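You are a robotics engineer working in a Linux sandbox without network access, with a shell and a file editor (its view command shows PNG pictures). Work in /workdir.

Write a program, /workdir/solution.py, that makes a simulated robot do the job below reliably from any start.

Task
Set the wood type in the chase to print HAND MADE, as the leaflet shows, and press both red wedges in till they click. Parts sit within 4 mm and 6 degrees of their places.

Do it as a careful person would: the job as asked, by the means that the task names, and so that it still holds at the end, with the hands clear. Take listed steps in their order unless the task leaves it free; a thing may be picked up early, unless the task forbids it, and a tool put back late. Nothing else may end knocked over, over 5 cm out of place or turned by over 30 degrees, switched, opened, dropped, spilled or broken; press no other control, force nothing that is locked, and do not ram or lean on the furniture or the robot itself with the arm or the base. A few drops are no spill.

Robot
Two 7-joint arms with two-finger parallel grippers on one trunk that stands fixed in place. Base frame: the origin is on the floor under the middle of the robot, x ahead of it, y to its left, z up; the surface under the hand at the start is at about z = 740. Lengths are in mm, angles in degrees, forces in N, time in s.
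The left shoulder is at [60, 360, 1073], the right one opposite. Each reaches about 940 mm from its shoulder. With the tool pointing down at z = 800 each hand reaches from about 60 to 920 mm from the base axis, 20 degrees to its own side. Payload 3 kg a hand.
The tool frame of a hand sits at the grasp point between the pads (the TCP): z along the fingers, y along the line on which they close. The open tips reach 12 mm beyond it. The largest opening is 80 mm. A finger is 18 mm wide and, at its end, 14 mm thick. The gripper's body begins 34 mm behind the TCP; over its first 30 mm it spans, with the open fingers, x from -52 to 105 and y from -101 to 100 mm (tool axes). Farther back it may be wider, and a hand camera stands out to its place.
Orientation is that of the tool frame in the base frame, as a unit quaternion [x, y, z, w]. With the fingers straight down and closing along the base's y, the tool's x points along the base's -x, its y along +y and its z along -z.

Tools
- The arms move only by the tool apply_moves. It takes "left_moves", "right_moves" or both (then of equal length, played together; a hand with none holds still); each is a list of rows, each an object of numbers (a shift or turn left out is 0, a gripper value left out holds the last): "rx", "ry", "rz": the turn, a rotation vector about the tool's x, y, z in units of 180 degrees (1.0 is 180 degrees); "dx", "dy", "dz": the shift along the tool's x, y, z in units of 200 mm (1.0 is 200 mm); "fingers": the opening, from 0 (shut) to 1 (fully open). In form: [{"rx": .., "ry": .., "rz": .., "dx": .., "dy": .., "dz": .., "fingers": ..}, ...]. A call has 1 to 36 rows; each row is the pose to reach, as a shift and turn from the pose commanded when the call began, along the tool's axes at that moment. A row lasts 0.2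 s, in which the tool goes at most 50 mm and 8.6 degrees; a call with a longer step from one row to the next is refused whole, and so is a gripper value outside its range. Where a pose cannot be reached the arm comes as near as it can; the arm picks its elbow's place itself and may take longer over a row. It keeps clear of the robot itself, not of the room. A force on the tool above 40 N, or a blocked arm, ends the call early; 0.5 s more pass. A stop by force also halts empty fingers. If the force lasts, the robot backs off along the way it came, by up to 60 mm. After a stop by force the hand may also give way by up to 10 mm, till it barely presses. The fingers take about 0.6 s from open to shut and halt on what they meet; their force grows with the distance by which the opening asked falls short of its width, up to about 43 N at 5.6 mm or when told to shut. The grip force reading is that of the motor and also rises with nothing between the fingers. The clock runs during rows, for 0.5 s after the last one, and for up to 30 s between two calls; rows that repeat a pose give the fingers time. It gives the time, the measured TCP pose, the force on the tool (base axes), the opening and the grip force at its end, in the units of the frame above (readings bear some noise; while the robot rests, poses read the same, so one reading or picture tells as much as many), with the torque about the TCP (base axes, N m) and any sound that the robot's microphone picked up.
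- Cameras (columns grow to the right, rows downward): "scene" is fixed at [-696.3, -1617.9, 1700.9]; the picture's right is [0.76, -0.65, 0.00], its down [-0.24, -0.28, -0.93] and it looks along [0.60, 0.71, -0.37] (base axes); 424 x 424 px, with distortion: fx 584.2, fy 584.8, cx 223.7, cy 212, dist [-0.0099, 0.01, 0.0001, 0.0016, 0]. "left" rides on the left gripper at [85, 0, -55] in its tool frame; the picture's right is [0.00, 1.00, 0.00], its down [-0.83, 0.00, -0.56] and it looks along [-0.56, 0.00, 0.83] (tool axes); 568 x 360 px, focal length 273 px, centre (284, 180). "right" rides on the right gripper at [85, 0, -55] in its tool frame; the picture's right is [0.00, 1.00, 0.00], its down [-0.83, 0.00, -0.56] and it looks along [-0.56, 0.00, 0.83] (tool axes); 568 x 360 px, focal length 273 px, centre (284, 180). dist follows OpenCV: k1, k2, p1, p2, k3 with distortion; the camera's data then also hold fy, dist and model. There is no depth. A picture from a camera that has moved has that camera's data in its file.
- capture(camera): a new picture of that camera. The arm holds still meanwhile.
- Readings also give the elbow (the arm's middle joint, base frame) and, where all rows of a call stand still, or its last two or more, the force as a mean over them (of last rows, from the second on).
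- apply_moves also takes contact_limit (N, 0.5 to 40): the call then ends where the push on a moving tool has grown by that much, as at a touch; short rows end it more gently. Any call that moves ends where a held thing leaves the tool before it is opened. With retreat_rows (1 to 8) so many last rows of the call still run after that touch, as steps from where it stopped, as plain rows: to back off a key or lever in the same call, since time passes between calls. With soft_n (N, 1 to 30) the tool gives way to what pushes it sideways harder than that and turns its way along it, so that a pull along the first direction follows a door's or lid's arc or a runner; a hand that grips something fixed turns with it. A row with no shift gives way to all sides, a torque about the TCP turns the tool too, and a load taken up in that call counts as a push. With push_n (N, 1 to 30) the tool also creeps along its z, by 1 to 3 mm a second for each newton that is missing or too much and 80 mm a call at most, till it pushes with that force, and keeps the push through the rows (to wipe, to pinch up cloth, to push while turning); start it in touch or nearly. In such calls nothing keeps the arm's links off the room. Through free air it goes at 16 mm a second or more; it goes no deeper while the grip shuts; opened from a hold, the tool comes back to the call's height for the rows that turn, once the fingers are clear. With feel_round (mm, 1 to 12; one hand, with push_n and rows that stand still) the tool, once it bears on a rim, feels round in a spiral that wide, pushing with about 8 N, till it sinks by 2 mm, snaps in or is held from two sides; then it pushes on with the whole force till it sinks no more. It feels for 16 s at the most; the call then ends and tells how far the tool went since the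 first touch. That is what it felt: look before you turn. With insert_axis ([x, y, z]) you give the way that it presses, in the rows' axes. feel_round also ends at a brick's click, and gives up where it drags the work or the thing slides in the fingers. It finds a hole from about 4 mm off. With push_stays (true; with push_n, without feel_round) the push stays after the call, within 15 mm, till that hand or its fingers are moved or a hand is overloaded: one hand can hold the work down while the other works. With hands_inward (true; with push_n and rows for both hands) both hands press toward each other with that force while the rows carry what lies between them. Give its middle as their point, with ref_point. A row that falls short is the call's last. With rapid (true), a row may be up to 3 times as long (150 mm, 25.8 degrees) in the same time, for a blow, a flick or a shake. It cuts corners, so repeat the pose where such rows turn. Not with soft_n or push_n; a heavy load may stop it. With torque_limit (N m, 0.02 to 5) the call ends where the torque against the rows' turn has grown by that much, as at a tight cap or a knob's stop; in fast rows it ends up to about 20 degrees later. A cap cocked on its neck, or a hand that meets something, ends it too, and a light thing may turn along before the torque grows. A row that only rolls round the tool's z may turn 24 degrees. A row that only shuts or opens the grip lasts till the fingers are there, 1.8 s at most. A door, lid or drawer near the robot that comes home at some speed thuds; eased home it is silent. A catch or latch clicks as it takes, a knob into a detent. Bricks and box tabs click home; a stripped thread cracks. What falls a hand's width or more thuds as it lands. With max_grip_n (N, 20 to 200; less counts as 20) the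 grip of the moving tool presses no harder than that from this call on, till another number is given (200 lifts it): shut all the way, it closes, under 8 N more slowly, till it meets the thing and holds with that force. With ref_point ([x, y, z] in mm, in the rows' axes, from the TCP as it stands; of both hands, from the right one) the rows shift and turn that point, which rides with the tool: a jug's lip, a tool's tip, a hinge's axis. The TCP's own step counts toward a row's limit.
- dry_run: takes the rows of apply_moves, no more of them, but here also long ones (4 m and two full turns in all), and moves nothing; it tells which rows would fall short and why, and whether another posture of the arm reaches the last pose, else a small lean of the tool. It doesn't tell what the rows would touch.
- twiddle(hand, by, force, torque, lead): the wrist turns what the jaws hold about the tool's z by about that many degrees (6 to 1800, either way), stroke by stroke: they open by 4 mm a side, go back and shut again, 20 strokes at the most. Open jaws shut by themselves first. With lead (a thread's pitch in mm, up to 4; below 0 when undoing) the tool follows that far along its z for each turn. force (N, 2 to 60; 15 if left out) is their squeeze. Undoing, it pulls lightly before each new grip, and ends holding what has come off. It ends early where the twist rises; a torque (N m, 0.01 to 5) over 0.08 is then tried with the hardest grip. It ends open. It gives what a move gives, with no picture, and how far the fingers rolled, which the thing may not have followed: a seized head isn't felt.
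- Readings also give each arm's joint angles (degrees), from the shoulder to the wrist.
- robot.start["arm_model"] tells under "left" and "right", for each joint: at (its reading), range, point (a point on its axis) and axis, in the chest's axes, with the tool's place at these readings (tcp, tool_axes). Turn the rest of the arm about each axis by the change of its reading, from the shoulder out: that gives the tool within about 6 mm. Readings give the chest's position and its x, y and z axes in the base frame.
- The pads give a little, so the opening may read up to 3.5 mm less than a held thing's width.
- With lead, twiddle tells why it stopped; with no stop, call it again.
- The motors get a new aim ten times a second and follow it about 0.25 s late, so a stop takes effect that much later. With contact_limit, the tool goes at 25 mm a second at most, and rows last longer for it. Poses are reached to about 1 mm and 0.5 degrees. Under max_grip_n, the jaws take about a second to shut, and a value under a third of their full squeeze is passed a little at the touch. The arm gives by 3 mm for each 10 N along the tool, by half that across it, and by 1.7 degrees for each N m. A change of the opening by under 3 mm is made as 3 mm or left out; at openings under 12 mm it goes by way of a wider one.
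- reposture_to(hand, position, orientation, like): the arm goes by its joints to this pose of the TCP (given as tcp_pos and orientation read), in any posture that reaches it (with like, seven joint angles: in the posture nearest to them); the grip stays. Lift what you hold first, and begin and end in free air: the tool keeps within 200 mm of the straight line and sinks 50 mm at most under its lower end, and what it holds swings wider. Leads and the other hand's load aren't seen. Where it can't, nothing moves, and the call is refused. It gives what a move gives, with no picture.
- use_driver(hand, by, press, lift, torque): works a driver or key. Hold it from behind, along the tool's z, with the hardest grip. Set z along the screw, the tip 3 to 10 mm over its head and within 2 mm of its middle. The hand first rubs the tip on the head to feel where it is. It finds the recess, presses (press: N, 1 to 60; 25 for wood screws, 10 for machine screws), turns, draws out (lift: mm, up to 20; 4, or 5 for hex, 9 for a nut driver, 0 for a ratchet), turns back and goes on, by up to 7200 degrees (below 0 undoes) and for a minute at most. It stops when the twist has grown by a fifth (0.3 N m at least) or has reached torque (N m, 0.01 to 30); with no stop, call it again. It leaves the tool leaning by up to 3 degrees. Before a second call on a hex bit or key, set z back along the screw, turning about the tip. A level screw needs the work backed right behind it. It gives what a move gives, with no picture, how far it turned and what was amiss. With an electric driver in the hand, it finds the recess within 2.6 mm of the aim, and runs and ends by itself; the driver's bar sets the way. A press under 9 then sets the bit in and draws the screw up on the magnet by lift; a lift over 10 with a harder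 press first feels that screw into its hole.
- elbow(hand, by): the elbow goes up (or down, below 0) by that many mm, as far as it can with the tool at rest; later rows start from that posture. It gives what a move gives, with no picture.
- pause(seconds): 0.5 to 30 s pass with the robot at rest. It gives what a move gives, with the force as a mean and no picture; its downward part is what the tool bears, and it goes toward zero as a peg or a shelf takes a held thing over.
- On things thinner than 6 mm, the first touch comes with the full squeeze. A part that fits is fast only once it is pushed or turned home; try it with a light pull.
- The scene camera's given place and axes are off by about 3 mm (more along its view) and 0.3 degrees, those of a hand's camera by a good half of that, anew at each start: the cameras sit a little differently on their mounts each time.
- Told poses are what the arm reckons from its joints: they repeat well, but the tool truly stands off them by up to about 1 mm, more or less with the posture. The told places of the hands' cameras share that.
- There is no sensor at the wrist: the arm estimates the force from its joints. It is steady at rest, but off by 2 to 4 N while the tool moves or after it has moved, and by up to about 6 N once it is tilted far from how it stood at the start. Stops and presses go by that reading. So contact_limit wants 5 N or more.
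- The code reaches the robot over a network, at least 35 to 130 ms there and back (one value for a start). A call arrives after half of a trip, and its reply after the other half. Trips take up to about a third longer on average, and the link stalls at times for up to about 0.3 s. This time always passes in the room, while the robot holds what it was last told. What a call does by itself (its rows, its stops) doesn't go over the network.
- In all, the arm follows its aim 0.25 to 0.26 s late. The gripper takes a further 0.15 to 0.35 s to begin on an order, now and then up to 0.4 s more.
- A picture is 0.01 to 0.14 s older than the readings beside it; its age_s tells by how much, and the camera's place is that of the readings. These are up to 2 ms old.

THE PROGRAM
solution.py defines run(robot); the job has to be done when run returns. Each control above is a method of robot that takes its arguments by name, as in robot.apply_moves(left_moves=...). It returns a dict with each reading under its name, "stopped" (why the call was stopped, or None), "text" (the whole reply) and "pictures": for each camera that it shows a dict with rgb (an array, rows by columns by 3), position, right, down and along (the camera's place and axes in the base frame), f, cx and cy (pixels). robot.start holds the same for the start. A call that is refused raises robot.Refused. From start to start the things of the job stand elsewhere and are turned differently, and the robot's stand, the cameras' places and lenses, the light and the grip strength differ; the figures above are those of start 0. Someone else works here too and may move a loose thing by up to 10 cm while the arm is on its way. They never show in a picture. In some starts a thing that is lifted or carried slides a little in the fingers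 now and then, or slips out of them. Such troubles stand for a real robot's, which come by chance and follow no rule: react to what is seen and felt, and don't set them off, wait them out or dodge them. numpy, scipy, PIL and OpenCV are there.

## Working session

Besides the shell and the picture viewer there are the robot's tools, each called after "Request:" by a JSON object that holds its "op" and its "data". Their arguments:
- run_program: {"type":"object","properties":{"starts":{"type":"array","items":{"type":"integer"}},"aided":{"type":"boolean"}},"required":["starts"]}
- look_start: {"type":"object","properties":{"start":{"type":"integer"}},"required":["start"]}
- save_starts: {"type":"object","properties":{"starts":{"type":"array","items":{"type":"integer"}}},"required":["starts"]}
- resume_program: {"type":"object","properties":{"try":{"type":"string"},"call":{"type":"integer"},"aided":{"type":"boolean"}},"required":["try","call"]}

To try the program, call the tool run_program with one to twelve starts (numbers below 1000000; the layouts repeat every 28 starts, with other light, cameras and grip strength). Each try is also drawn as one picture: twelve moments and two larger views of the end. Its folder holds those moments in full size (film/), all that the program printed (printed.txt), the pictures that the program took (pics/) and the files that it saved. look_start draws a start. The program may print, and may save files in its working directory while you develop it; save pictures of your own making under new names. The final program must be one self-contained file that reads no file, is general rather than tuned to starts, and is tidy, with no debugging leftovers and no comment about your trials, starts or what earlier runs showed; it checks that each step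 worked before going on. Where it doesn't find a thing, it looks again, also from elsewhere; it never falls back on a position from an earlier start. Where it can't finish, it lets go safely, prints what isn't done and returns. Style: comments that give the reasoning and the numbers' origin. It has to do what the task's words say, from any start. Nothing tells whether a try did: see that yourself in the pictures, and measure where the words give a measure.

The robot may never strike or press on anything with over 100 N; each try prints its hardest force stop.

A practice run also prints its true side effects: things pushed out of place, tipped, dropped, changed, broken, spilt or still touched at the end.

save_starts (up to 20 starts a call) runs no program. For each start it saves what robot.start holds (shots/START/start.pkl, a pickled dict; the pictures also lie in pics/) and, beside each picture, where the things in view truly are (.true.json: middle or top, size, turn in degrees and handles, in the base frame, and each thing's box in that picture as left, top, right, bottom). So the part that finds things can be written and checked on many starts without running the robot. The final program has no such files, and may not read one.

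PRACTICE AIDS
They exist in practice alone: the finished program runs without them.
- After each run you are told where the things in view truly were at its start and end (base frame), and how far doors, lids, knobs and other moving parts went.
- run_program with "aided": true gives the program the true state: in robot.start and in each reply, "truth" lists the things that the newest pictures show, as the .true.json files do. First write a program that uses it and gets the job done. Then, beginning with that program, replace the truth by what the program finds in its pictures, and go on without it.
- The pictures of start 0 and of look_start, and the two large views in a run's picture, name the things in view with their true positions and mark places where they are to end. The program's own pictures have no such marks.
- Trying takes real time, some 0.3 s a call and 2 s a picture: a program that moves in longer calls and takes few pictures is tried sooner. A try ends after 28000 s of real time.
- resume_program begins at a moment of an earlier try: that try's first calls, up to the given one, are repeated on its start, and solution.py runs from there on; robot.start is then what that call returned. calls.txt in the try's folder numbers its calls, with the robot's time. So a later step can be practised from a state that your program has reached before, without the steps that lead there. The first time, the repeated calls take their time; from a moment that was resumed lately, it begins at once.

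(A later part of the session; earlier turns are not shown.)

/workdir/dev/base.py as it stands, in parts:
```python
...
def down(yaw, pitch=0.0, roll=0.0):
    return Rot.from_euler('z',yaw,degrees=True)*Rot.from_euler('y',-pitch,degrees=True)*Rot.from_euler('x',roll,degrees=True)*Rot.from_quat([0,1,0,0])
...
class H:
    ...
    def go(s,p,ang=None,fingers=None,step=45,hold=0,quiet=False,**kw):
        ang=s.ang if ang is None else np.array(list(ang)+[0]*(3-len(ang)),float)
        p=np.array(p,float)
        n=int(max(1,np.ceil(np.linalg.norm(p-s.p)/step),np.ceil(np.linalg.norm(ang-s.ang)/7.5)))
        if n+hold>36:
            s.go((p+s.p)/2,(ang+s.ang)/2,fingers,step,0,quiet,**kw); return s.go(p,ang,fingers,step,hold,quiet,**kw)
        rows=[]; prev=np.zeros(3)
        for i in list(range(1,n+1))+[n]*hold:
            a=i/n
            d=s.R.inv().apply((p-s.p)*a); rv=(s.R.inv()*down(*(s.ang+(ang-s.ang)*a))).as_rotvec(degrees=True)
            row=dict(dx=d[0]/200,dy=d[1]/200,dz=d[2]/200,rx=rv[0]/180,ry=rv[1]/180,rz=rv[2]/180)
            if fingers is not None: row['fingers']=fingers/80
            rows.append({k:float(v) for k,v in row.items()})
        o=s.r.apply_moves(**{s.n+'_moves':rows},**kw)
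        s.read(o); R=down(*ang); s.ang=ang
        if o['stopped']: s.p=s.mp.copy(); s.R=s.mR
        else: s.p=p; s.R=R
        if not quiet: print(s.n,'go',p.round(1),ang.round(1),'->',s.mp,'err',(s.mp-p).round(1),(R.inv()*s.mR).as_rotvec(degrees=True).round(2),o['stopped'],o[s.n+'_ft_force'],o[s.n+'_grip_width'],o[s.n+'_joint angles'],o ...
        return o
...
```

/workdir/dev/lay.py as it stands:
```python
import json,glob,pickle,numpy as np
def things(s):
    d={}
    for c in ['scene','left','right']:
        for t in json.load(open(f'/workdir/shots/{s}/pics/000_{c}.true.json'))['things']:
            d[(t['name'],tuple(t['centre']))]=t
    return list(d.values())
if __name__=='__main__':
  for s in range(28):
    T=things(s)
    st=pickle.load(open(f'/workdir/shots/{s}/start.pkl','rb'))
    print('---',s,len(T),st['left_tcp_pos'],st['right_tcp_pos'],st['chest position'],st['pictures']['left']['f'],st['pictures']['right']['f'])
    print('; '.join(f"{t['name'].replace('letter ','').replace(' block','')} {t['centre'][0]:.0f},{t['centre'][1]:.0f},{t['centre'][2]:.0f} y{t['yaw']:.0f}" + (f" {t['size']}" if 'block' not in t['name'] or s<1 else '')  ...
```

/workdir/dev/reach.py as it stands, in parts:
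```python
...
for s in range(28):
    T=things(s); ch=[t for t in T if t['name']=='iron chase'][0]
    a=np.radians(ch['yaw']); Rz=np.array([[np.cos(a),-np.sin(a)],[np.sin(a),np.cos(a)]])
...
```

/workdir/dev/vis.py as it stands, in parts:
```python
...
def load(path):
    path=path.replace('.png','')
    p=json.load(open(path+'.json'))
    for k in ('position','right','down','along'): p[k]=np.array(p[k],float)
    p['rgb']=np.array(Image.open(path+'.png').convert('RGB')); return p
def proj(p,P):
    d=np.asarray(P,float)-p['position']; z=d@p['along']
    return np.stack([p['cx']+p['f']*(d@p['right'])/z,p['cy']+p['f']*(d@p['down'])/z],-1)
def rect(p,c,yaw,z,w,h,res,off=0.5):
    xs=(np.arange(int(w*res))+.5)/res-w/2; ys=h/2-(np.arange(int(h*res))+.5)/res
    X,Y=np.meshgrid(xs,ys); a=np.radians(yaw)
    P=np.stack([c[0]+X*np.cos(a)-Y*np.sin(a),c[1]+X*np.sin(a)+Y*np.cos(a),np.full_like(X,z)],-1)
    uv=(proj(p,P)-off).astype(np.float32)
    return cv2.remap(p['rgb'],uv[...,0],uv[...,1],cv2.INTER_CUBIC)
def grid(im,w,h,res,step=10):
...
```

View /workdir/dev/m.png

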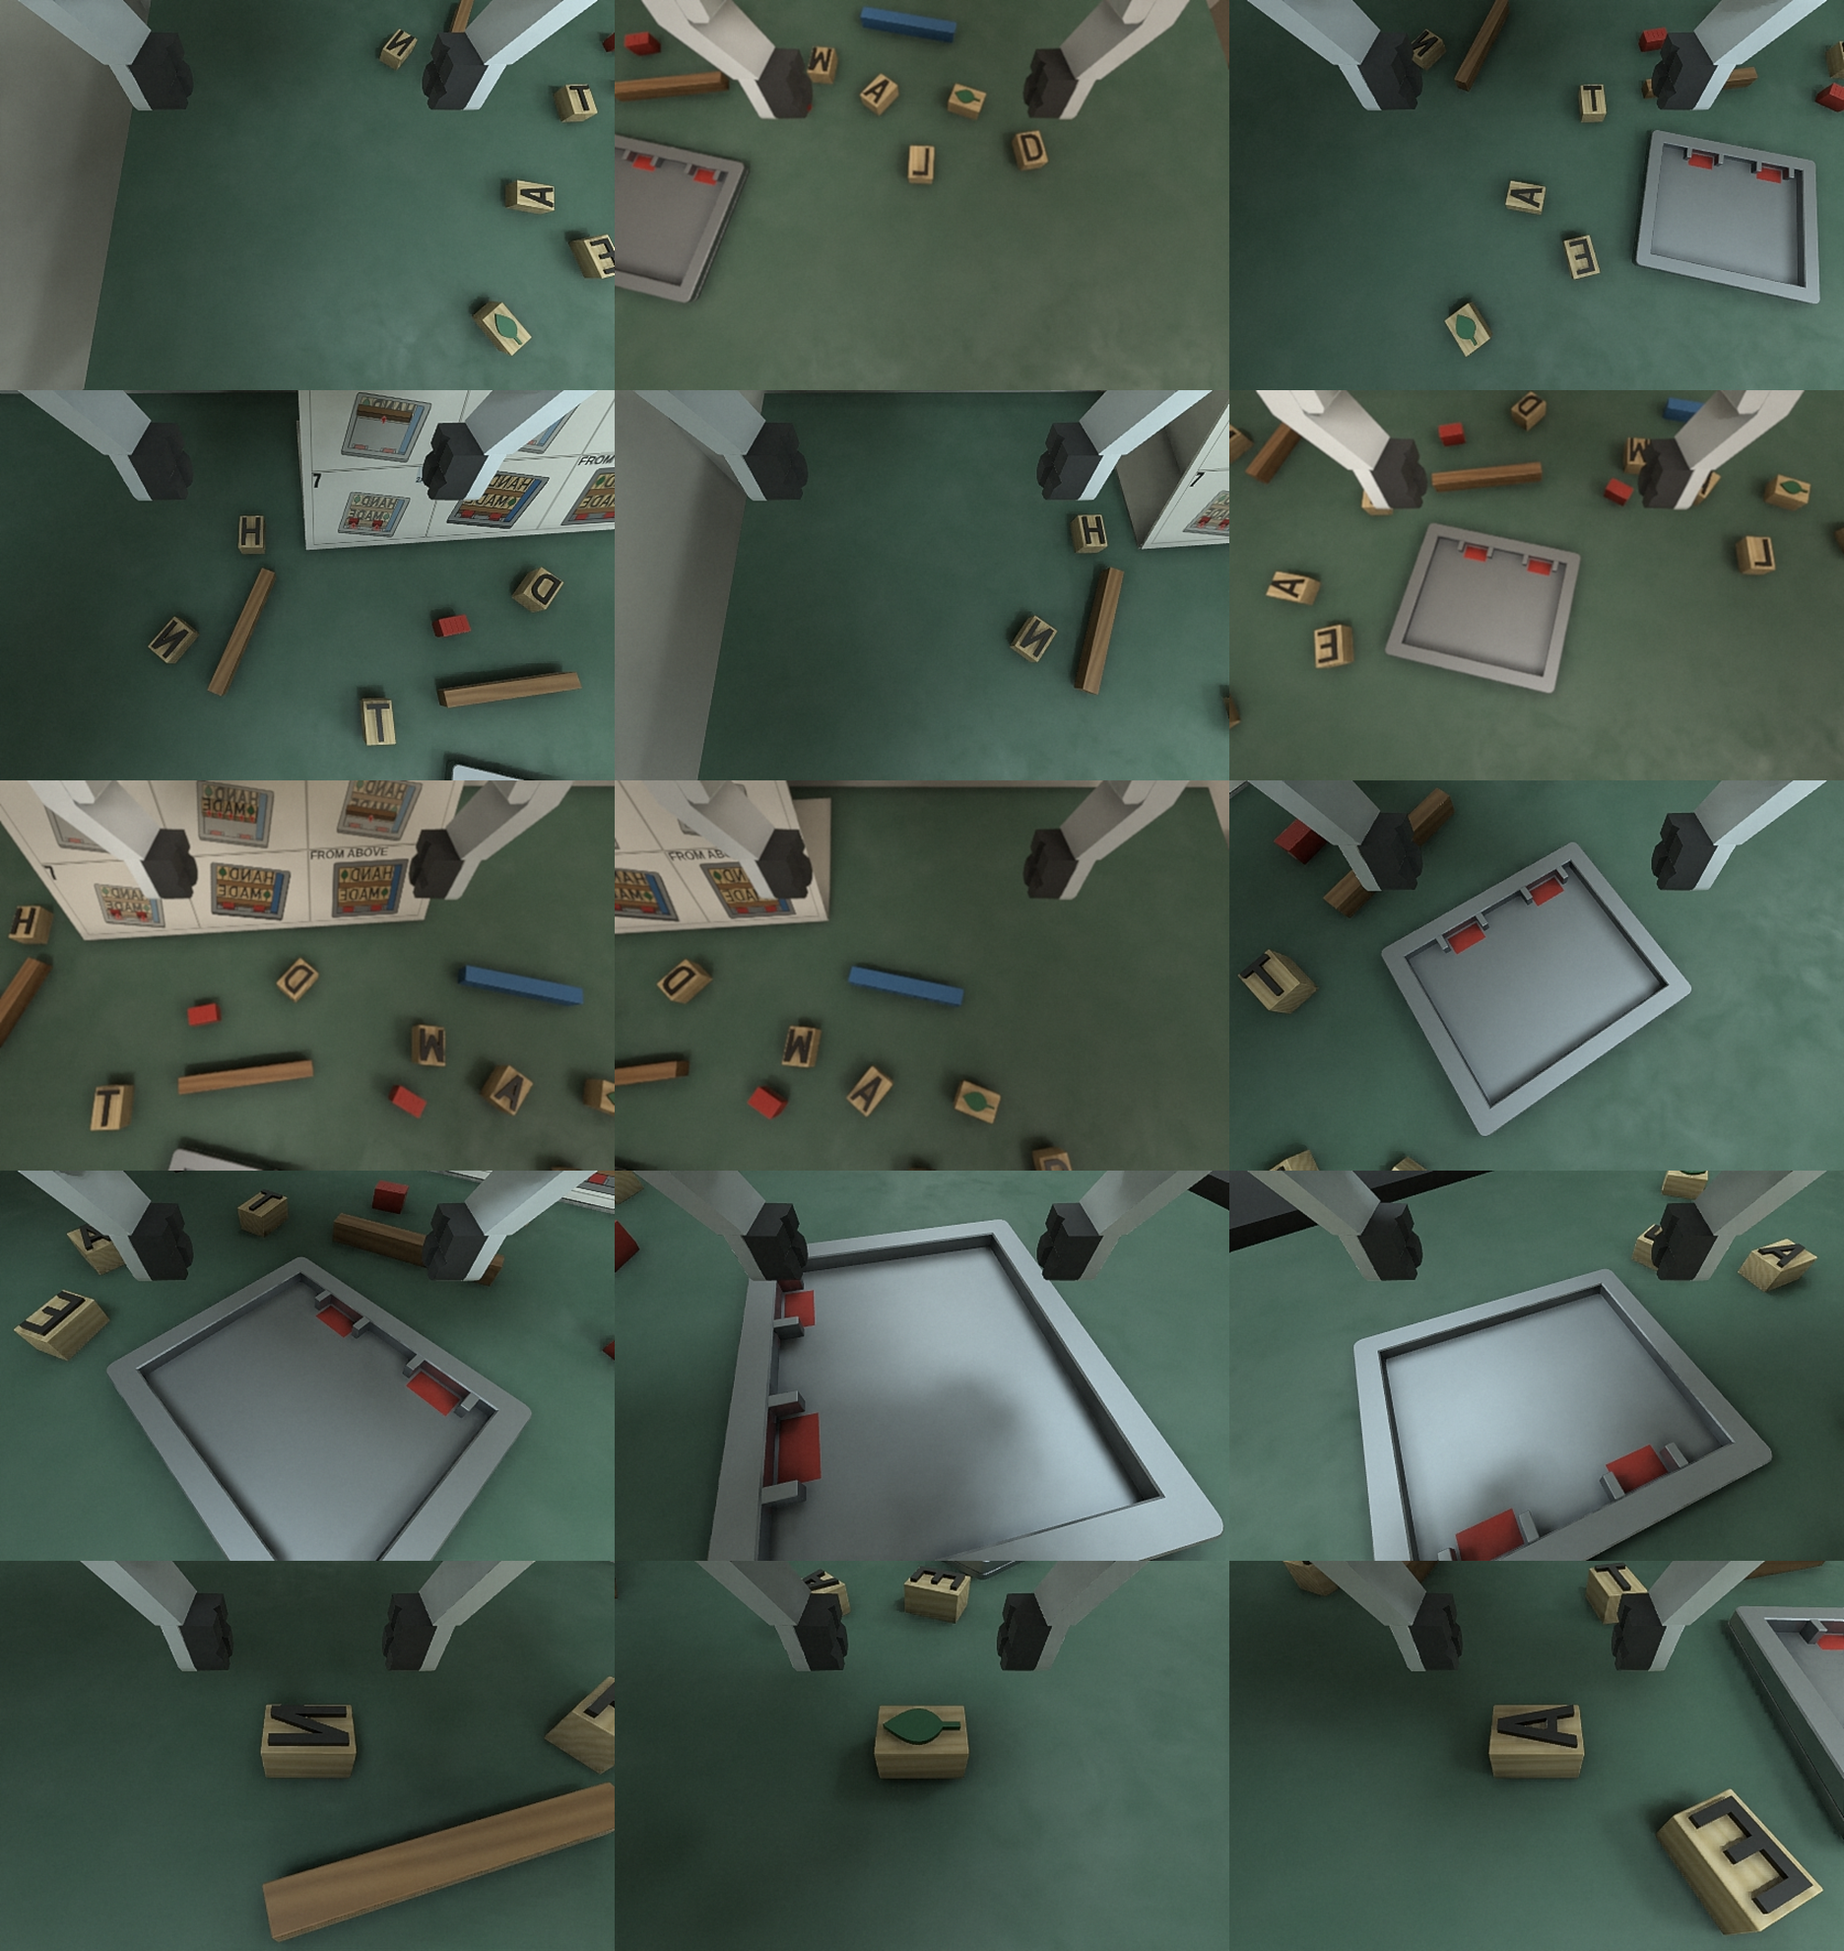

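```bash
cd /workdir; python3 -c "
import sys; sys.path.insert(0,'dev')
from vis import *
import pickle
from scipy.spatial.transform import Rotation as Rot
np.set_printoptions(suppress=True,precision=2,linewidth=200)
L,T=pickle.load(open('runs/005_start3/log.pkl','rb'))
for tag,c,st in L[:18]:
        p=st['pictures'][c]; R=Rot.from_quat(st[c+'_orientation'])
        t=R.inv().apply(p['position']-st[c+'_tcp_pos']); Rc=Rot.from_matrix(np.array([p['right'],p['down'],p['along']]).T)
        print(tag,c,t,R.apply(t-[85,0,-55]),(R.inv()*Rc).as_rotvec(degrees=True),st[c+'_orientation'],p['age_s'])
ims=[]
for f in ['runs/005_start3/pics/002_left','runs/004_start0/pics/024_right','runs/004_start0/pics/031_right']:
    p=load(f); ims.append(p['rgb'])
a=cv2.resize(ims[0][240:360,90:250],None,fx=5,fy=5,interpolation=cv2.INTER_CUBIC); b=cv2.resize(ims[0][240:360,340:500],None,fx=5,fy=5,interpolation=cv2.INTER_CUBIC)
c=cv2.resize(ims[1][240:360,204:364],None,fx=5,fy=5,interpolation=cv2.INTER_CUBIC); d=cv2.resize(ims[2][240:360,204:364],None,fx=5,fy=5,interpolation=cv2.INTER_CUBIC)
Image.fromarray((255*(np.vstack([np.hstack([a,b]),np.hstack([c,d])])/255)**.7).astype(np.uint8)).save('dev/m.png')
" 
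```

```text
Traceback (most recent call last):
  File "<string>", line 9, in <module>
    p=st['pictures'][c]; R=Rot.from_quat(st[c+'_orientation'])
                                         ~~^^^^^^^^^^^^^^^^^^
KeyError: 'left_orientation'
```

View /workdir/dev/m.png

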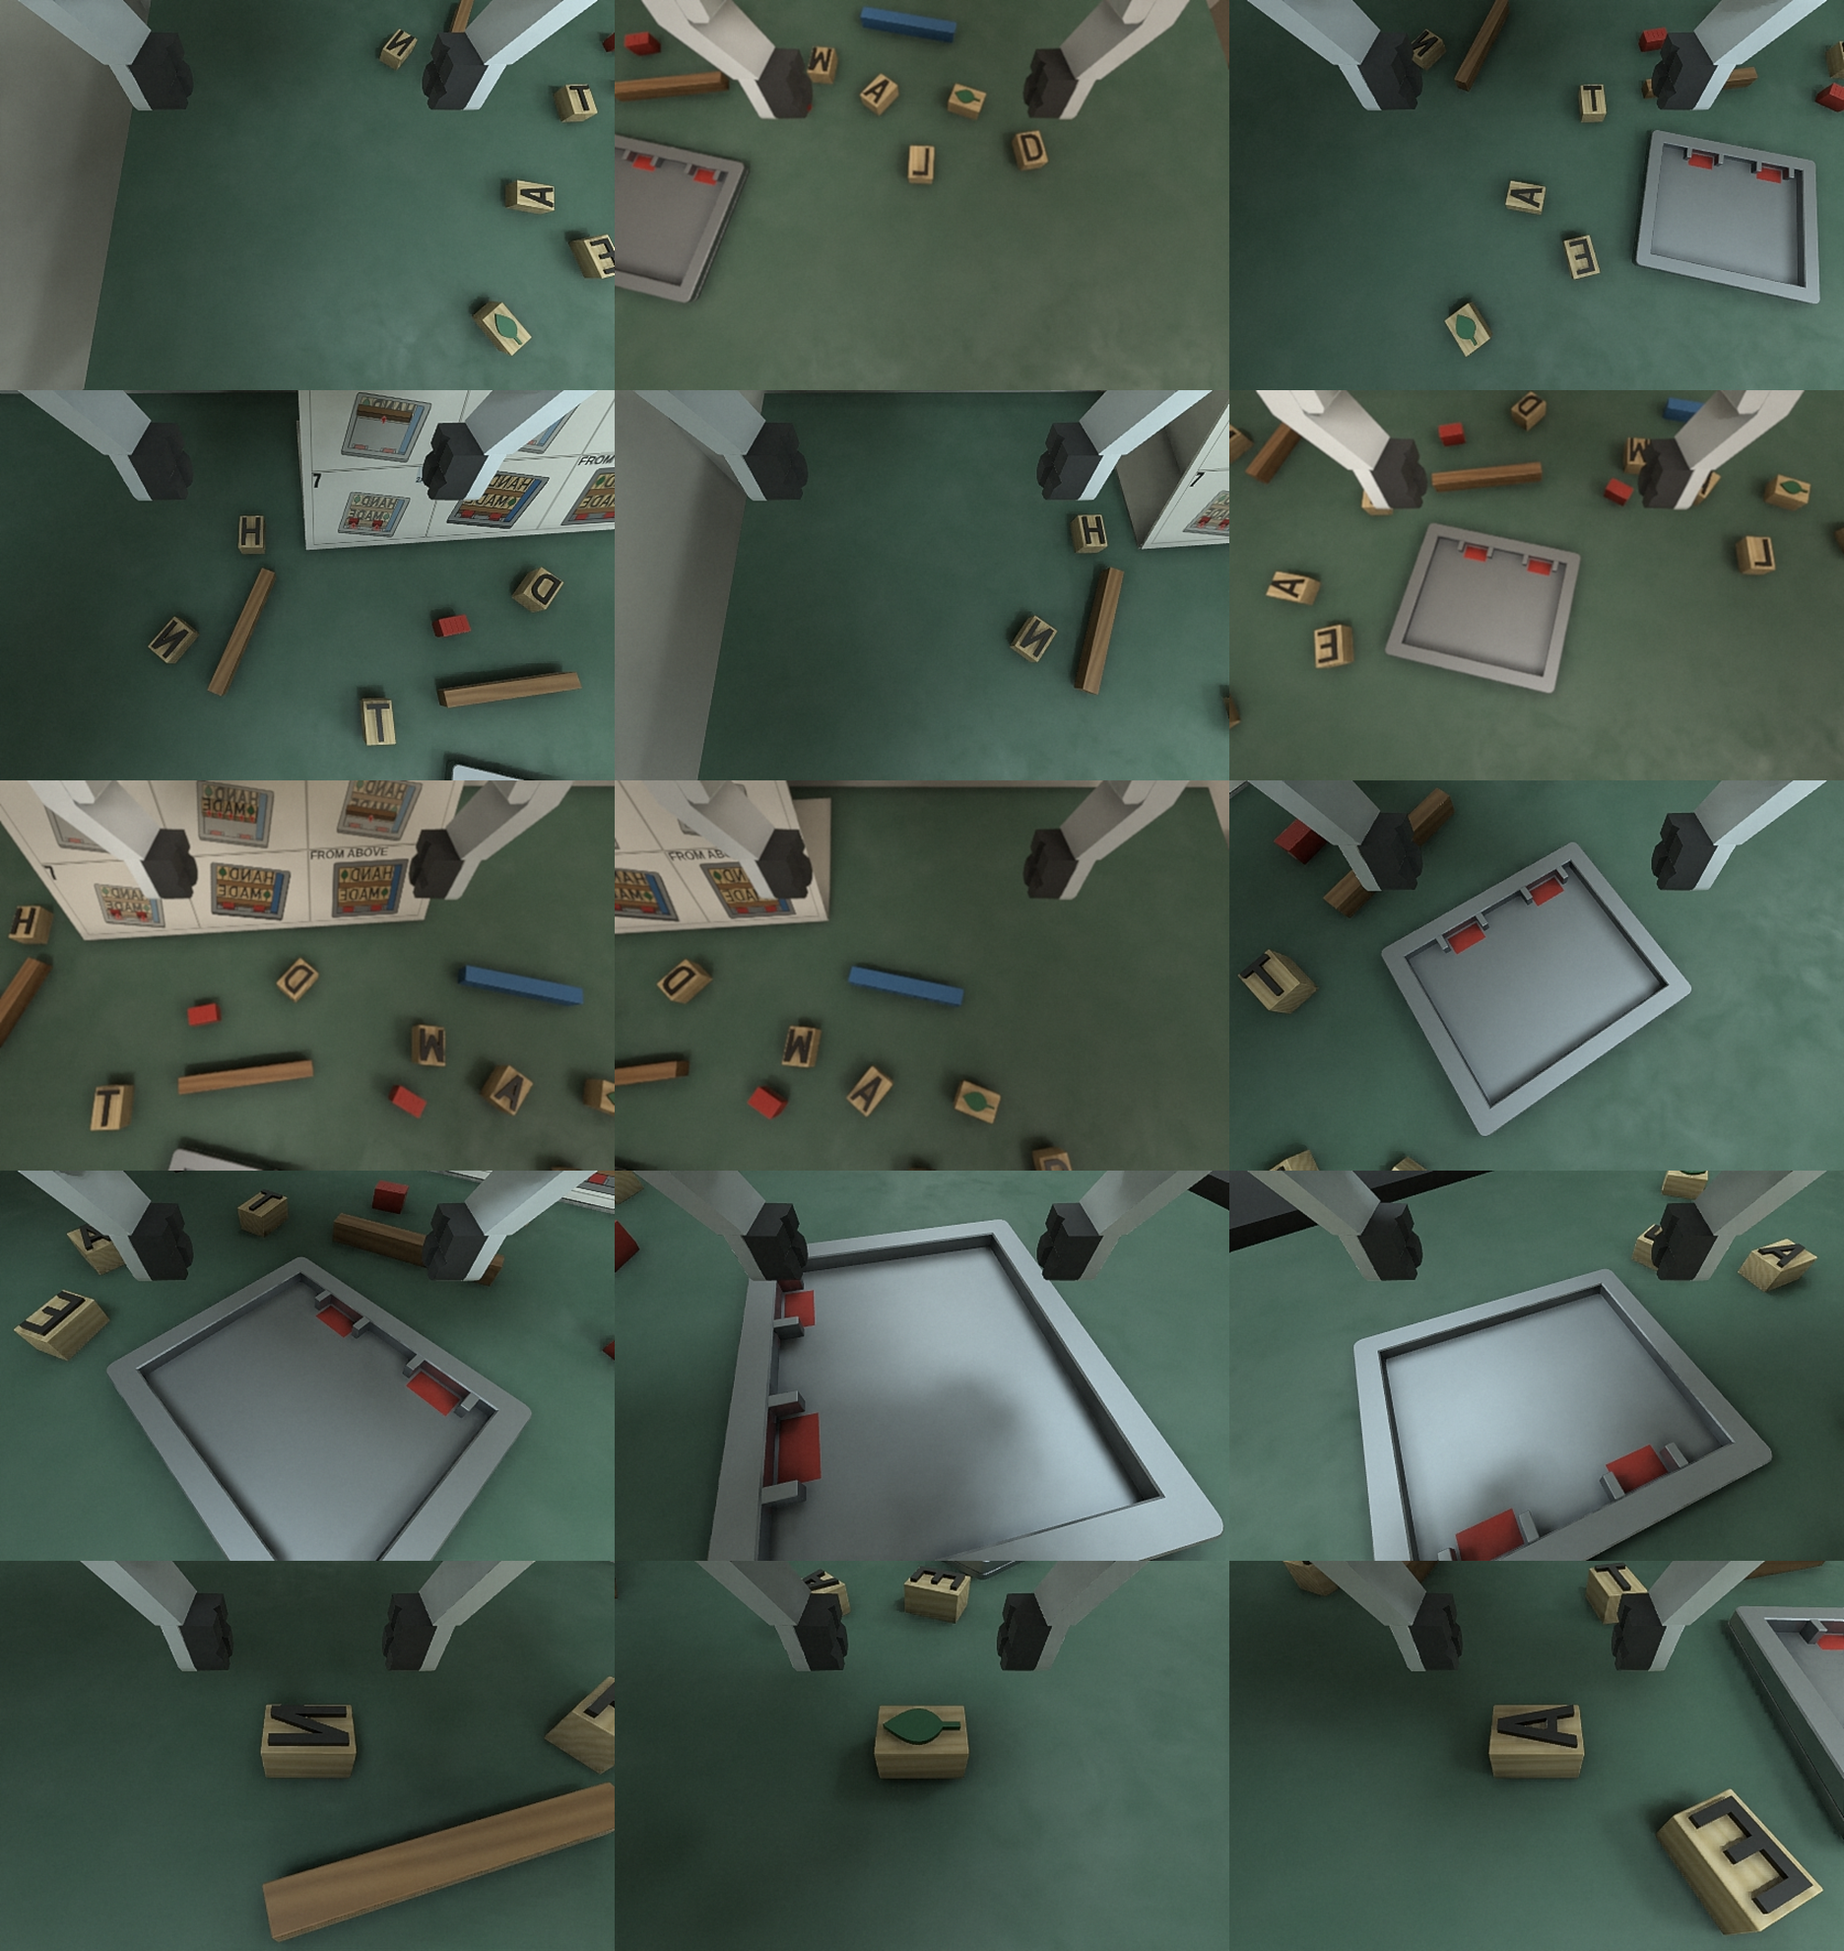

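```bash
cd /workdir; rm dev/m.png; python3 -c "
import sys,re; sys.path.insert(0,'dev')
from vis import *
from base import down
import pickle
from scipy.spatial.transform import Rotation as Rot
np.set_printoptions(suppress=True,precision=2,linewidth=200)
L,T=pickle.load(open('runs/005_start3/log.pkl','rb'))
print(L[0][2].keys(),L[0][2]['text'])
calls=[l.split()[-1] for l in open('runs/005_start3/calls.txt')]
mv=[l for l in open('runs/005_start3/printed.txt') if ' go ' in l]
i=-1;k=0
for c in calls:
    if c=='apply_moves': i+=1
    elif k<17:
        a=[np.array(x.split(),float) for x in re.findall(r'\[([-\d. e]+)\]',mv[i])]
        tag,c,st=L[k];k+=1
        p=st['pictures'][c]; R=down(*a[1])*Rot.from_rotvec(a[4],degrees=True)
        t=R.inv().apply(p['position']-a[2]); Rc=Rot.from_matrix(np.array([p['right'],p['down'],p['along']]).T)
        print(tag,c,a[1],t,R.apply(t-[85,0,-55]),(R.inv()*Rc).as_rotvec(degrees=True),p['age_s'])
ims=[]
for f in ['runs/005_start3/pics/002_left','runs/004_start0/pics/024_right','runs/004_start0/pics/031_right']:
    p=load(f); ims.append(p['rgb'])
a=cv2.resize(ims[0][240:360,90:250],None,fx=4,fy=4,interpolation=cv2.INTER_CUBIC); b=cv2.resize(ims[0][240:360,340:500],None,fx=4,fy=4,interpolation=cv2.INTER_CUBIC)
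c=cv2.resize(ims[1][240:360,204:364],None,fx=4,fy=4,interpolation=cv2.INTER_CUBIC); d=cv2.resize(ims[2][240:360,204:364],None,fx=4,fy=4,interpolation=cv2.INTER_CUBIC)
Image.fromarray((255*(np.vstack([np.hstack([a,b]),np.hstack([c,d])])/255)**.7).astype(np.uint8)).save('dev/m.png')
" 
```

```text
dict_keys(['stopped', 'text', 'taken', 'truth', 'pictures']) taken
survey left [  0. -19.   0.] [ 84.86   0.6  -55.71] [0.36 0.6  0.62] [-26.82 -26.78  87.08] 0.108
survey right [  0. -19.   0.] [ 83.48   1.08 -55.56] [1.62 1.08 0.04] [-26.73 -26.95  87.13] 0.115
survey left [  0. -19.   0.] [ 85.08   1.03 -55.42] [0.06 1.03 0.42] [-26.74 -26.86  87.08] 0.111
survey left [  0. -19.   0.] [ 85.15   0.53 -55.61] [0.06 0.53 0.62] [-26.83 -26.82  87.06] 0.113
survey left [  0. -19.   0.] [ 85.12   1.13 -55.51] [0.06 1.13 0.52] [-26.81 -26.8   87.09] 0.115
survey right [  0. -19.   0.] [ 83.58   0.44 -55.22] [ 1.42  0.44 -0.26] [-26.84 -26.85  87.14] 0.102
survey right [  0. -19.   0.] [ 83.84   0.14 -56.25] [1.51 0.14 0.8 ] [-26.92 -26.98  87.1 ] 0.104
survey right [  0. -19.   0.] [ 83.37   0.54 -55.37] [ 1.66  0.54 -0.18] [-26.78 -26.89  87.14] 0.095
chase left [-45.9 -20.    0. ] [ 85.61   1.11 -55.34] [0.48 1.1  0.52] [-26.85 -26.91  87.07] 0.121
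chase left [34.1  0.   0. ] [ 84.2    0.56 -55.34] [0.35 0.92 0.34] [-26.71 -26.9   87.06] 0.118
chase left [-115.9    0.     0. ] [ 86.03  -0.36 -55.37] [0.12 1.08 0.37] [-26.95 -26.74  87.04] 0.121
chase left [-215.9    0.     0. ] [ 84.8   -1.27 -55.24] [0.58 1.15 0.24] [-26.82 -26.76  87.07] 0.094
hover letter n block left [53.  0.  0.] [ 84.     0.28 -55.31] [0.38 0.97 0.31] [-26.7  -26.83  87.07] 0.106
hover leaf block left [-54.   0.   0.] [ 86.08   0.9  -55.42] [0.1  1.4  0.43] [-26.8  -26.87  87.04] 0.111
hover letter a block left [-11.   0.   0.] [ 84.92   0.91 -55.59] [0.25 0.88 0.59] [-26.86 -26.81  87.04] 0.119
hover letter e block left [-77.   0.   0.] [ 86.01   0.79 -55.63] [0.54 1.16 0.63] [-26.73 -26.9   87.07] 0.127
hover spacing bar left [-21.   0.   0.] [ 84.95   1.25 -55.11] [0.49 1.15 0.1 ] [-26.86 -26.9   87.16] 0.101
```

View /workdir/dev/m.png

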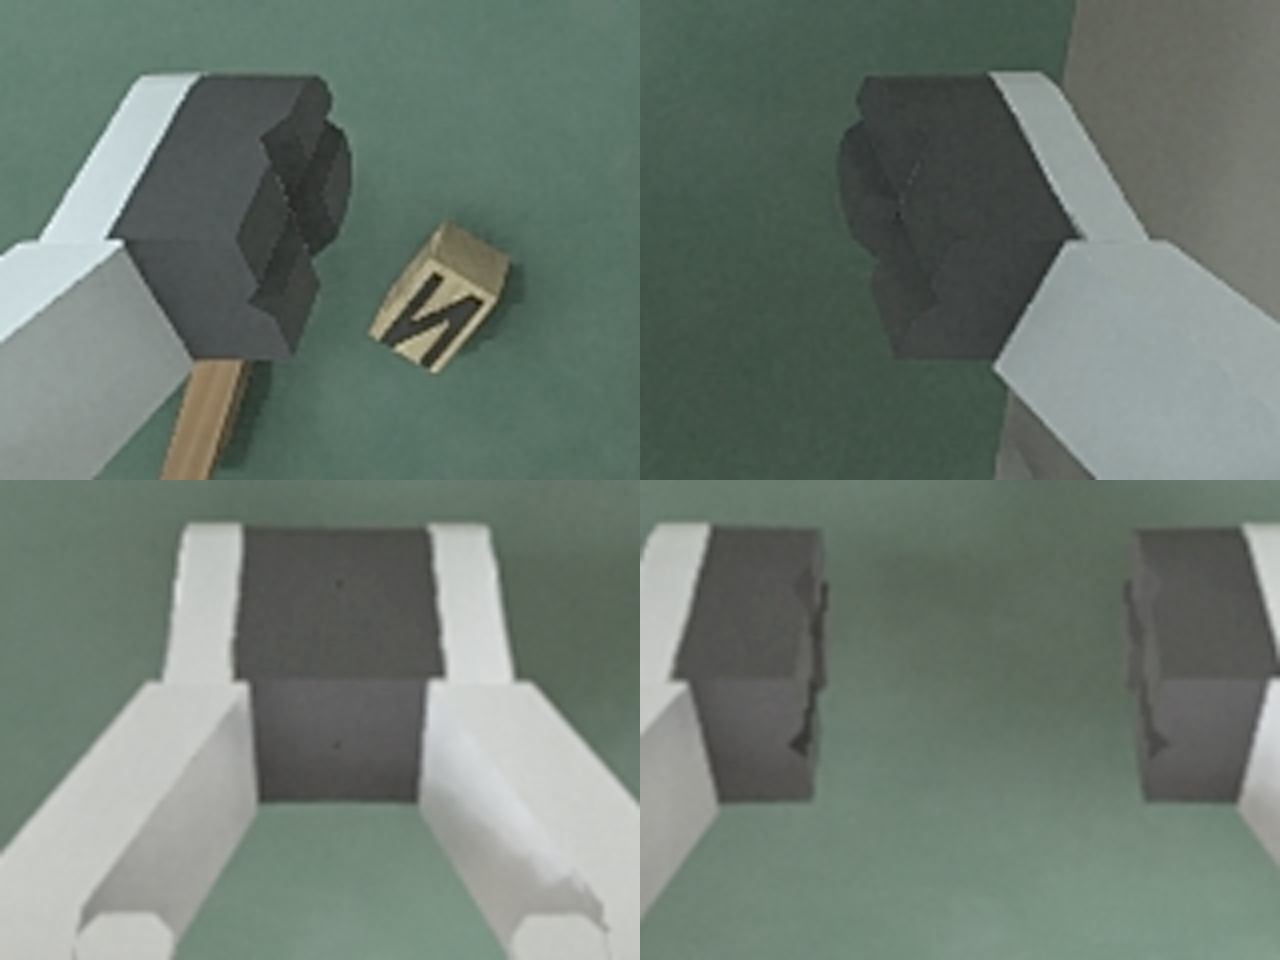

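```bash
cd /workdir; cat > dev/data.py <<'E'
import sys,re,pickle,numpy as np
from base import down
from scipy.spatial.transform import Rotation as Rot
def logs(run):
    L,T=pickle.load(open(f'/workdir/runs/{run}/log.pkl','rb'))
    calls=[l.split()[-1] for l in open(f'/workdir/runs/{run}/calls.txt')]
    mv=[l for l in open(f'/workdir/runs/{run}/printed.txt') if ' go ' in l]
    i=-1;k=0;out=[]
    for c in calls:
        if c=='apply_moves': i+=1
        elif c=='capture':
            a=[np.array(x.split(),float) for x in re.findall(r'\[([-\d. e]+)\]',mv[i])]
            w=float(re.findall(r'\] ([\d.]+) \[',mv[i])[-1])
            tag,c,st=L[k];k+=1
            out.append(dict(tag=tag,hand=c,pic=st['pictures'][c],tcp=a[2],R=down(*a[1])*Rot.from_rotvec(a[4],degrees=True),width=w,truth=st['truth']))
    return out,T
E
cat > dev/g.py <<'E'
from data import *
from vis import *
best={}
for run in ['005_start0','005_start3','005_start5']:
    D,T=logs(run)
    for d in D:
        p=d['pic']
        for t in T:
            if 'block' not in t['name']: continue
            c=np.array(t['centre']); uv=proj(p,c); v=c-p['position']; r=np.linalg.norm(v)
            if v@p['along']>0 and 50<uv[0]<518 and 40<uv[1]<230:
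                q=(-v[2]/r)**2/r
                best.setdefault(t['name'],[]).append((q,p,t))
rows=[]
for k in range(2):
  ims=[]
  for n in sorted(best):
    q,p,t=sorted(best[n],key=lambda a:-a[0])[k]
    im=rect(p,t['centre'],t['yaw'],763,36,48,6); im=np.clip(im*(230/np.percentile(im,98)),0,255).astype(np.uint8)
    ims.append(grid(im,36,48,6,5))
  rows.append(np.hstack(ims))
print(sorted(best))
Image.fromarray(np.vstack(rows)).save('m.png')
E
cd dev; python3 g.py
```

```text
['leaf block', 'letter a block', 'letter d block', 'letter e block', 'letter h block', 'letter l block', 'letter m block', 'letter n block', 'letter t block']
```

View /workdir/dev/m.png

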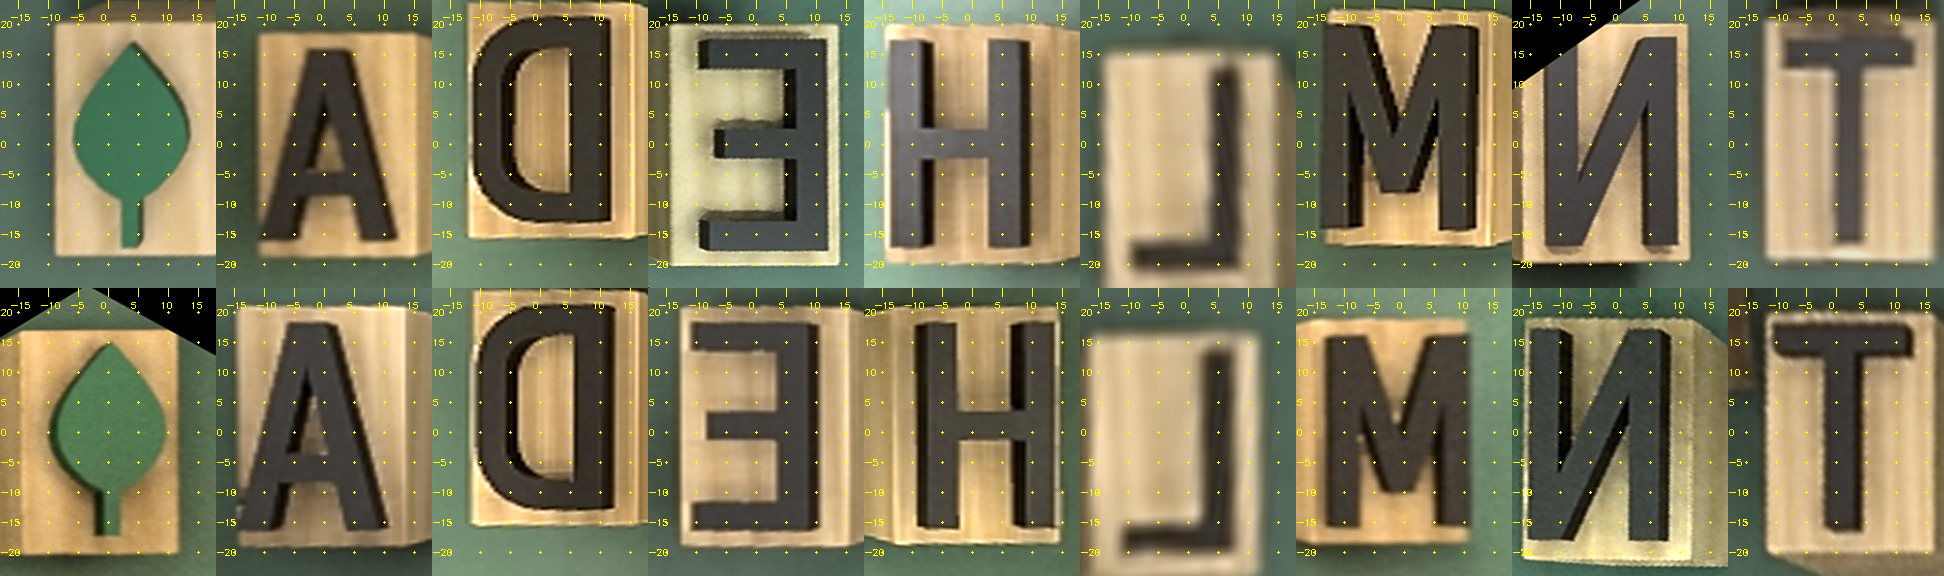

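```bash
cd /workdir/dev; rm -f m.png; cat > col.py <<'E'
from lay import *
from vis import *
ims=[];pts={}
for s in range(28):
    st=pickle.load(open(f'/workdir/shots/{s}/start.pkl','rb')); T=things(s)
    ims.append(cv2.resize(st['pictures']['left' if s%2 else 'right']['rgb'][::-1,::-1],(213,135),interpolation=cv2.INTER_AREA))
    for c in ('left','right'):
        p=st['pictures'][c]; I=np.log(cv2.GaussianBlur(p['rgb'].astype(np.float32),(0,0),0.8)+6)
        ab=np.stack([I[...,0]-I[...,1],I[...,2]-I[...,1]],-1)
        tab=np.median(ab[:200].reshape(-1,2),0); ab-=tab
        pts.setdefault('table',[]).extend(ab[5:120:40,150:420:60].reshape(-1,2))
        pts.setdefault('tab0',[]).append(tab)
        for t in T:
            n=t['name']; a=np.radians(t['yaw']); Rz=np.array([[np.cos(a),-np.sin(a)],[np.sin(a),np.cos(a)]])
            if n=='iron chase': L=[('chase',(0,0),745),('chase',(0,73),755),('chase',(87,0),755),('mark',(31,-54),745)]
            elif n=='leaf block': L=[('leaf',(0,0),763),('wood',(9,-14),761)]
            elif 'block' in n: L=[('side',(14*np.sign((Rz.T@(p['position'][:2]-t['centre'][:2]))[0]),0),750),('side',(0,20*np.sign((Rz.T@(p['position'][:2]-t['centre'][:2]))[1])),750)] if np.linalg.norm(p['position'][:2]-t['centre'][:2])>200 and abs(np.sin(2*(a-np.arctan2(*(p['position'][:2]-t['centre'][:2])[::-1]))))>.7 else []
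            else: L=[(n,(0,0),756)]
            for k,q,z in L:
                uv=proj(p,[*(Rz@q+t['centre'][:2]),z])
                if 3<uv[0]<565 and 3<uv[1]<235: pts.setdefault(k,[]).append(ab[int(uv[1]),int(uv[0])])
P=np.full((700,1491,3),255,np.uint8)
cols=dict(table=(0,160,0),chase=(90,90,90),mark=(255,120,200),leaf=(0,220,220),wood=(230,190,0),side=(255,130,0))
cols.update({'spacing bar':(100,40,0),'side stick':(0,0,255),'locking wedge':(255,0,0)})
f=lambda a,b:(int(450+a*450),int(400-b*400))
for x in np.arange(-1,2.3,.2): cv2.line(P,f(x,-1),f(x,1),(220,220,220)); cv2.putText(P,'%.1f'%x,f(x,-.7),0,.4,(0,0,0))
for x in np.arange(-.6,1,.2): cv2.line(P,f(-1,x),f(2.3,x),(220,220,220)); cv2.putText(P,'%.1f'%x,f(-.98,x),0,.4,(0,0,0))
for k,c in cols.items():
    for a,b in pts[k]: cv2.circle(P,f(a,b),2,c,-1)
print(np.percentile(pts['tab0'],[0,50,100],axis=0))
Image.fromarray(np.vstack([np.vstack([np.hstack(ims[i:i+7]) for i in range(0,28,7)]),P])).save('m.png')
E
python3 col.py
```

```text
[[-0.29976916 -0.23567414]
 [-0.19339526 -0.17431307]
 [-0.14242792 -0.12257123]]
```

View /workdir/dev/m.png

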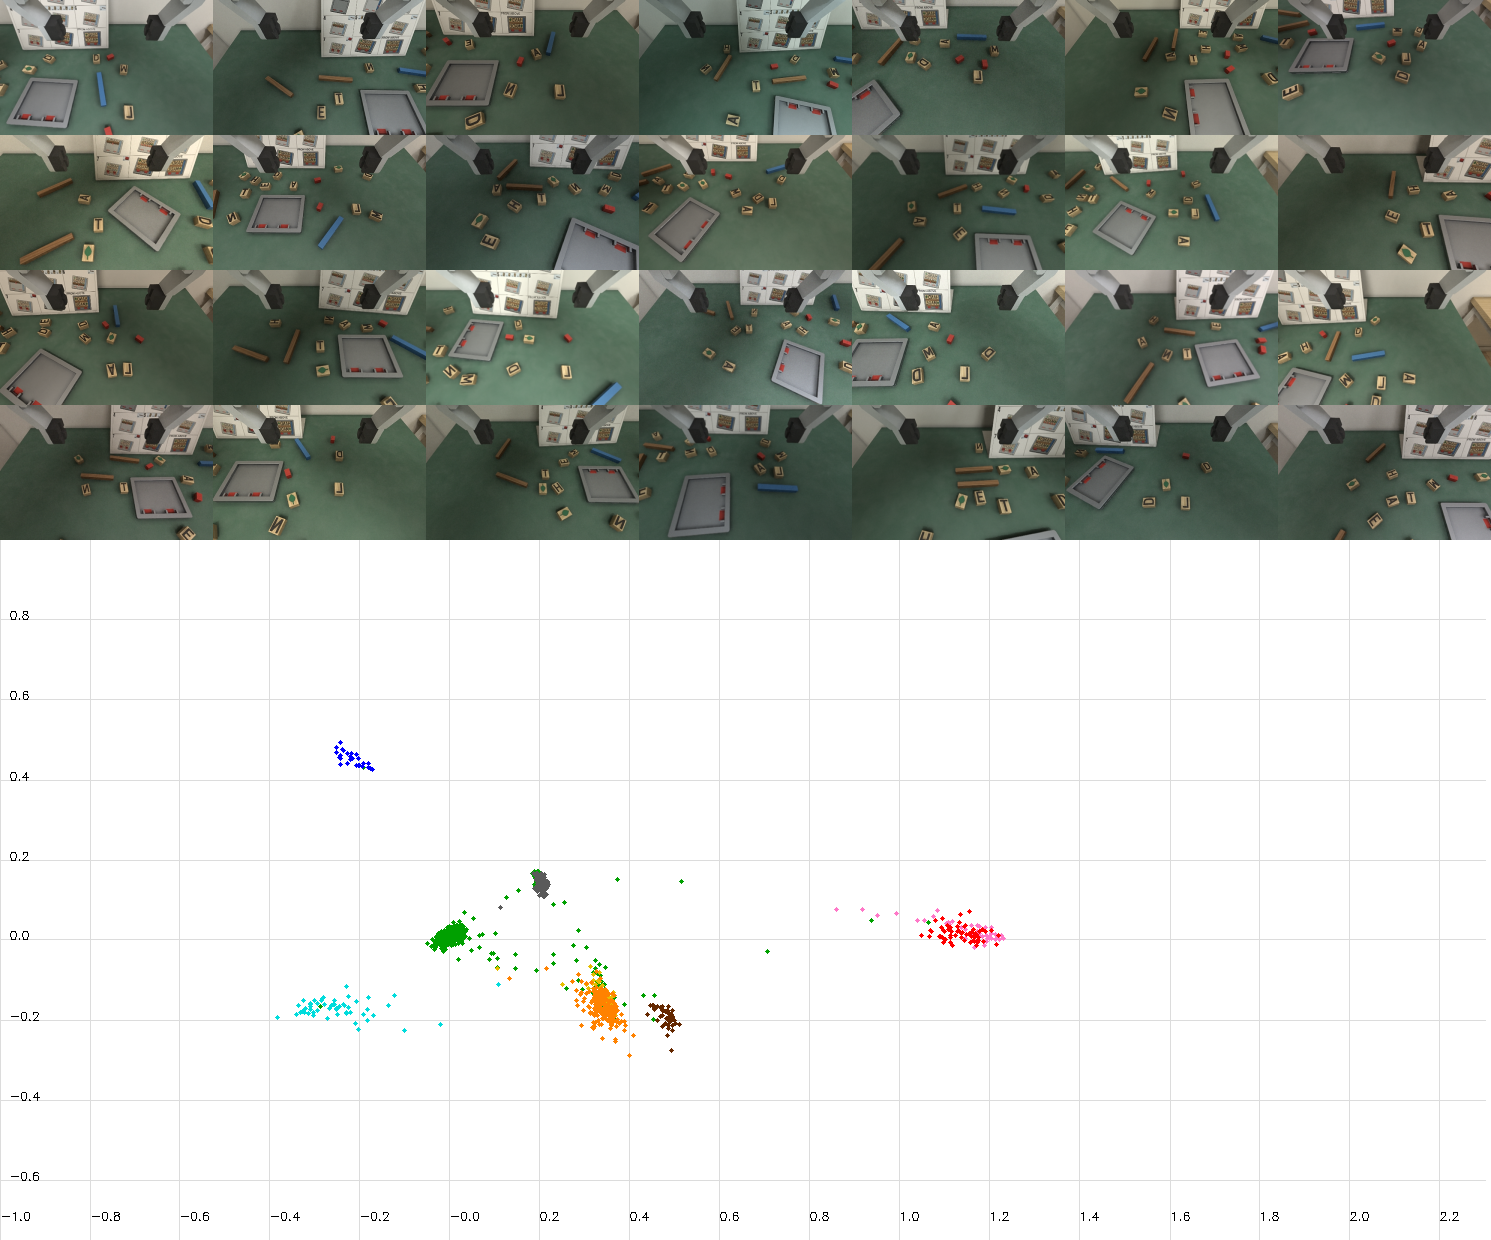

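```bash
cd /workdir/dev; rm -f m.png; cat > fing.py <<'E'
import pickle,numpy as np,cv2
from PIL import Image
from vis import *
G=[]
for s in range(28):
    st=pickle.load(open(f'/workdir/shots/{s}/start.pkl','rb'))
    for c in ('left','right'):
        g=st['pictures'][c]['rgb'].astype(np.float32).mean(2); G.append((g,st[c+'_grip_width']))
print([w for g,w in G][:12])
ref=load('/workdir/runs/005_start3/pics/002_left')['rgb'].astype(np.float32).mean(2)
def feat(g):
    g=cv2.GaussianBlur(g,(0,0),1.0); return np.log(g+10)
out=[];S=[]
for (x0,x1) in ((100,155),(425,480)):
    y0,y1=262,330
    T=feat(ref)[y0:y1,x0:x1]; sh=[]
    for g,w in G:
        f=feat(g); r=cv2.matchTemplate(f[y0-20:y1+20,x0-25:x1+25],T,cv2.TM_CCOEFF_NORMED); _,m,_,(u,v)=cv2.minMaxLoc(r)
        du=(r[v,u-1]-r[v,u+1])/(2*(r[v,u-1]-2*r[v,u]+r[v,u+1])); dv=(r[v-1,u]-r[v+1,u])/(2*(r[v-1,u]-2*r[v,u]+r[v+1,u]))
        sh.append((u+du-25,v+dv-20,m))
    sh=np.array(sh); print(sh.mean(0),sh.std(0),sh.min(0),sh.max(0)); S.append(sh)
    acc=0; k=8; X0=x0-25 if x0<200 else x0-35
    for (g,w),(u,v,m) in zip(G,sh):
        u-=sh[:,0].mean(); v-=sh[:,1].mean()
        M=np.array([[1/k,0,X0+u+.5/k-.5],[0,1/k,245+v+.5/k-.5]])
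        acc=acc+cv2.warpAffine(g/np.percentile(g[300:350,x0:x1],95),M,(115*k,115*k),flags=cv2.INTER_CUBIC|cv2.WARP_INVERSE_MAP)
    im=cv2.cvtColor(np.clip(acc/len(G)*230,0,255).astype(np.uint8),cv2.COLOR_GRAY2RGB)
    for x in range(0,115,5):
        if x%10==0: cv2.putText(im,str(X0+x),(x*k,10),0,.4,(255,255,0)); cv2.putText(im,str(245+x),(0,x*k+4),0,.4,(255,255,0))
        for y in range(0,115,5): cv2.circle(im,(x*k,y*k),1,(255,0,0),-1)
    out.append(im)
print('sep std',(S[1]-S[0]).std(0),'common',((S[1]+S[0])/2).std(0))
Image.fromarray(np.hstack(out)).save('m.png')
E
python3 fing.py
```

```text
[80.1, 80.1, 79.9, 79.9, 80.0, 80.0, 80.1, 80.1, 80.0, 80.0, 80.0, 80.0]
[ 6.44275914 -5.27110812  0.92863468] [5.30110663 4.44559664 0.04022152] [ -3.36406708 -17.60767174   0.83192593] [21.39216232  2.97706223  0.97839844]
[-5.19265924 -4.57154758  0.94399076] [4.60872669 4.35982242 0.04988201] [-18.20037651 -16.36126137   0.79612845] [2.75527191 4.04353333 0.99212146]
sep std [7.6863062  0.72973892 0.07899041] common [3.14662055 4.38777401 0.02220634]
```

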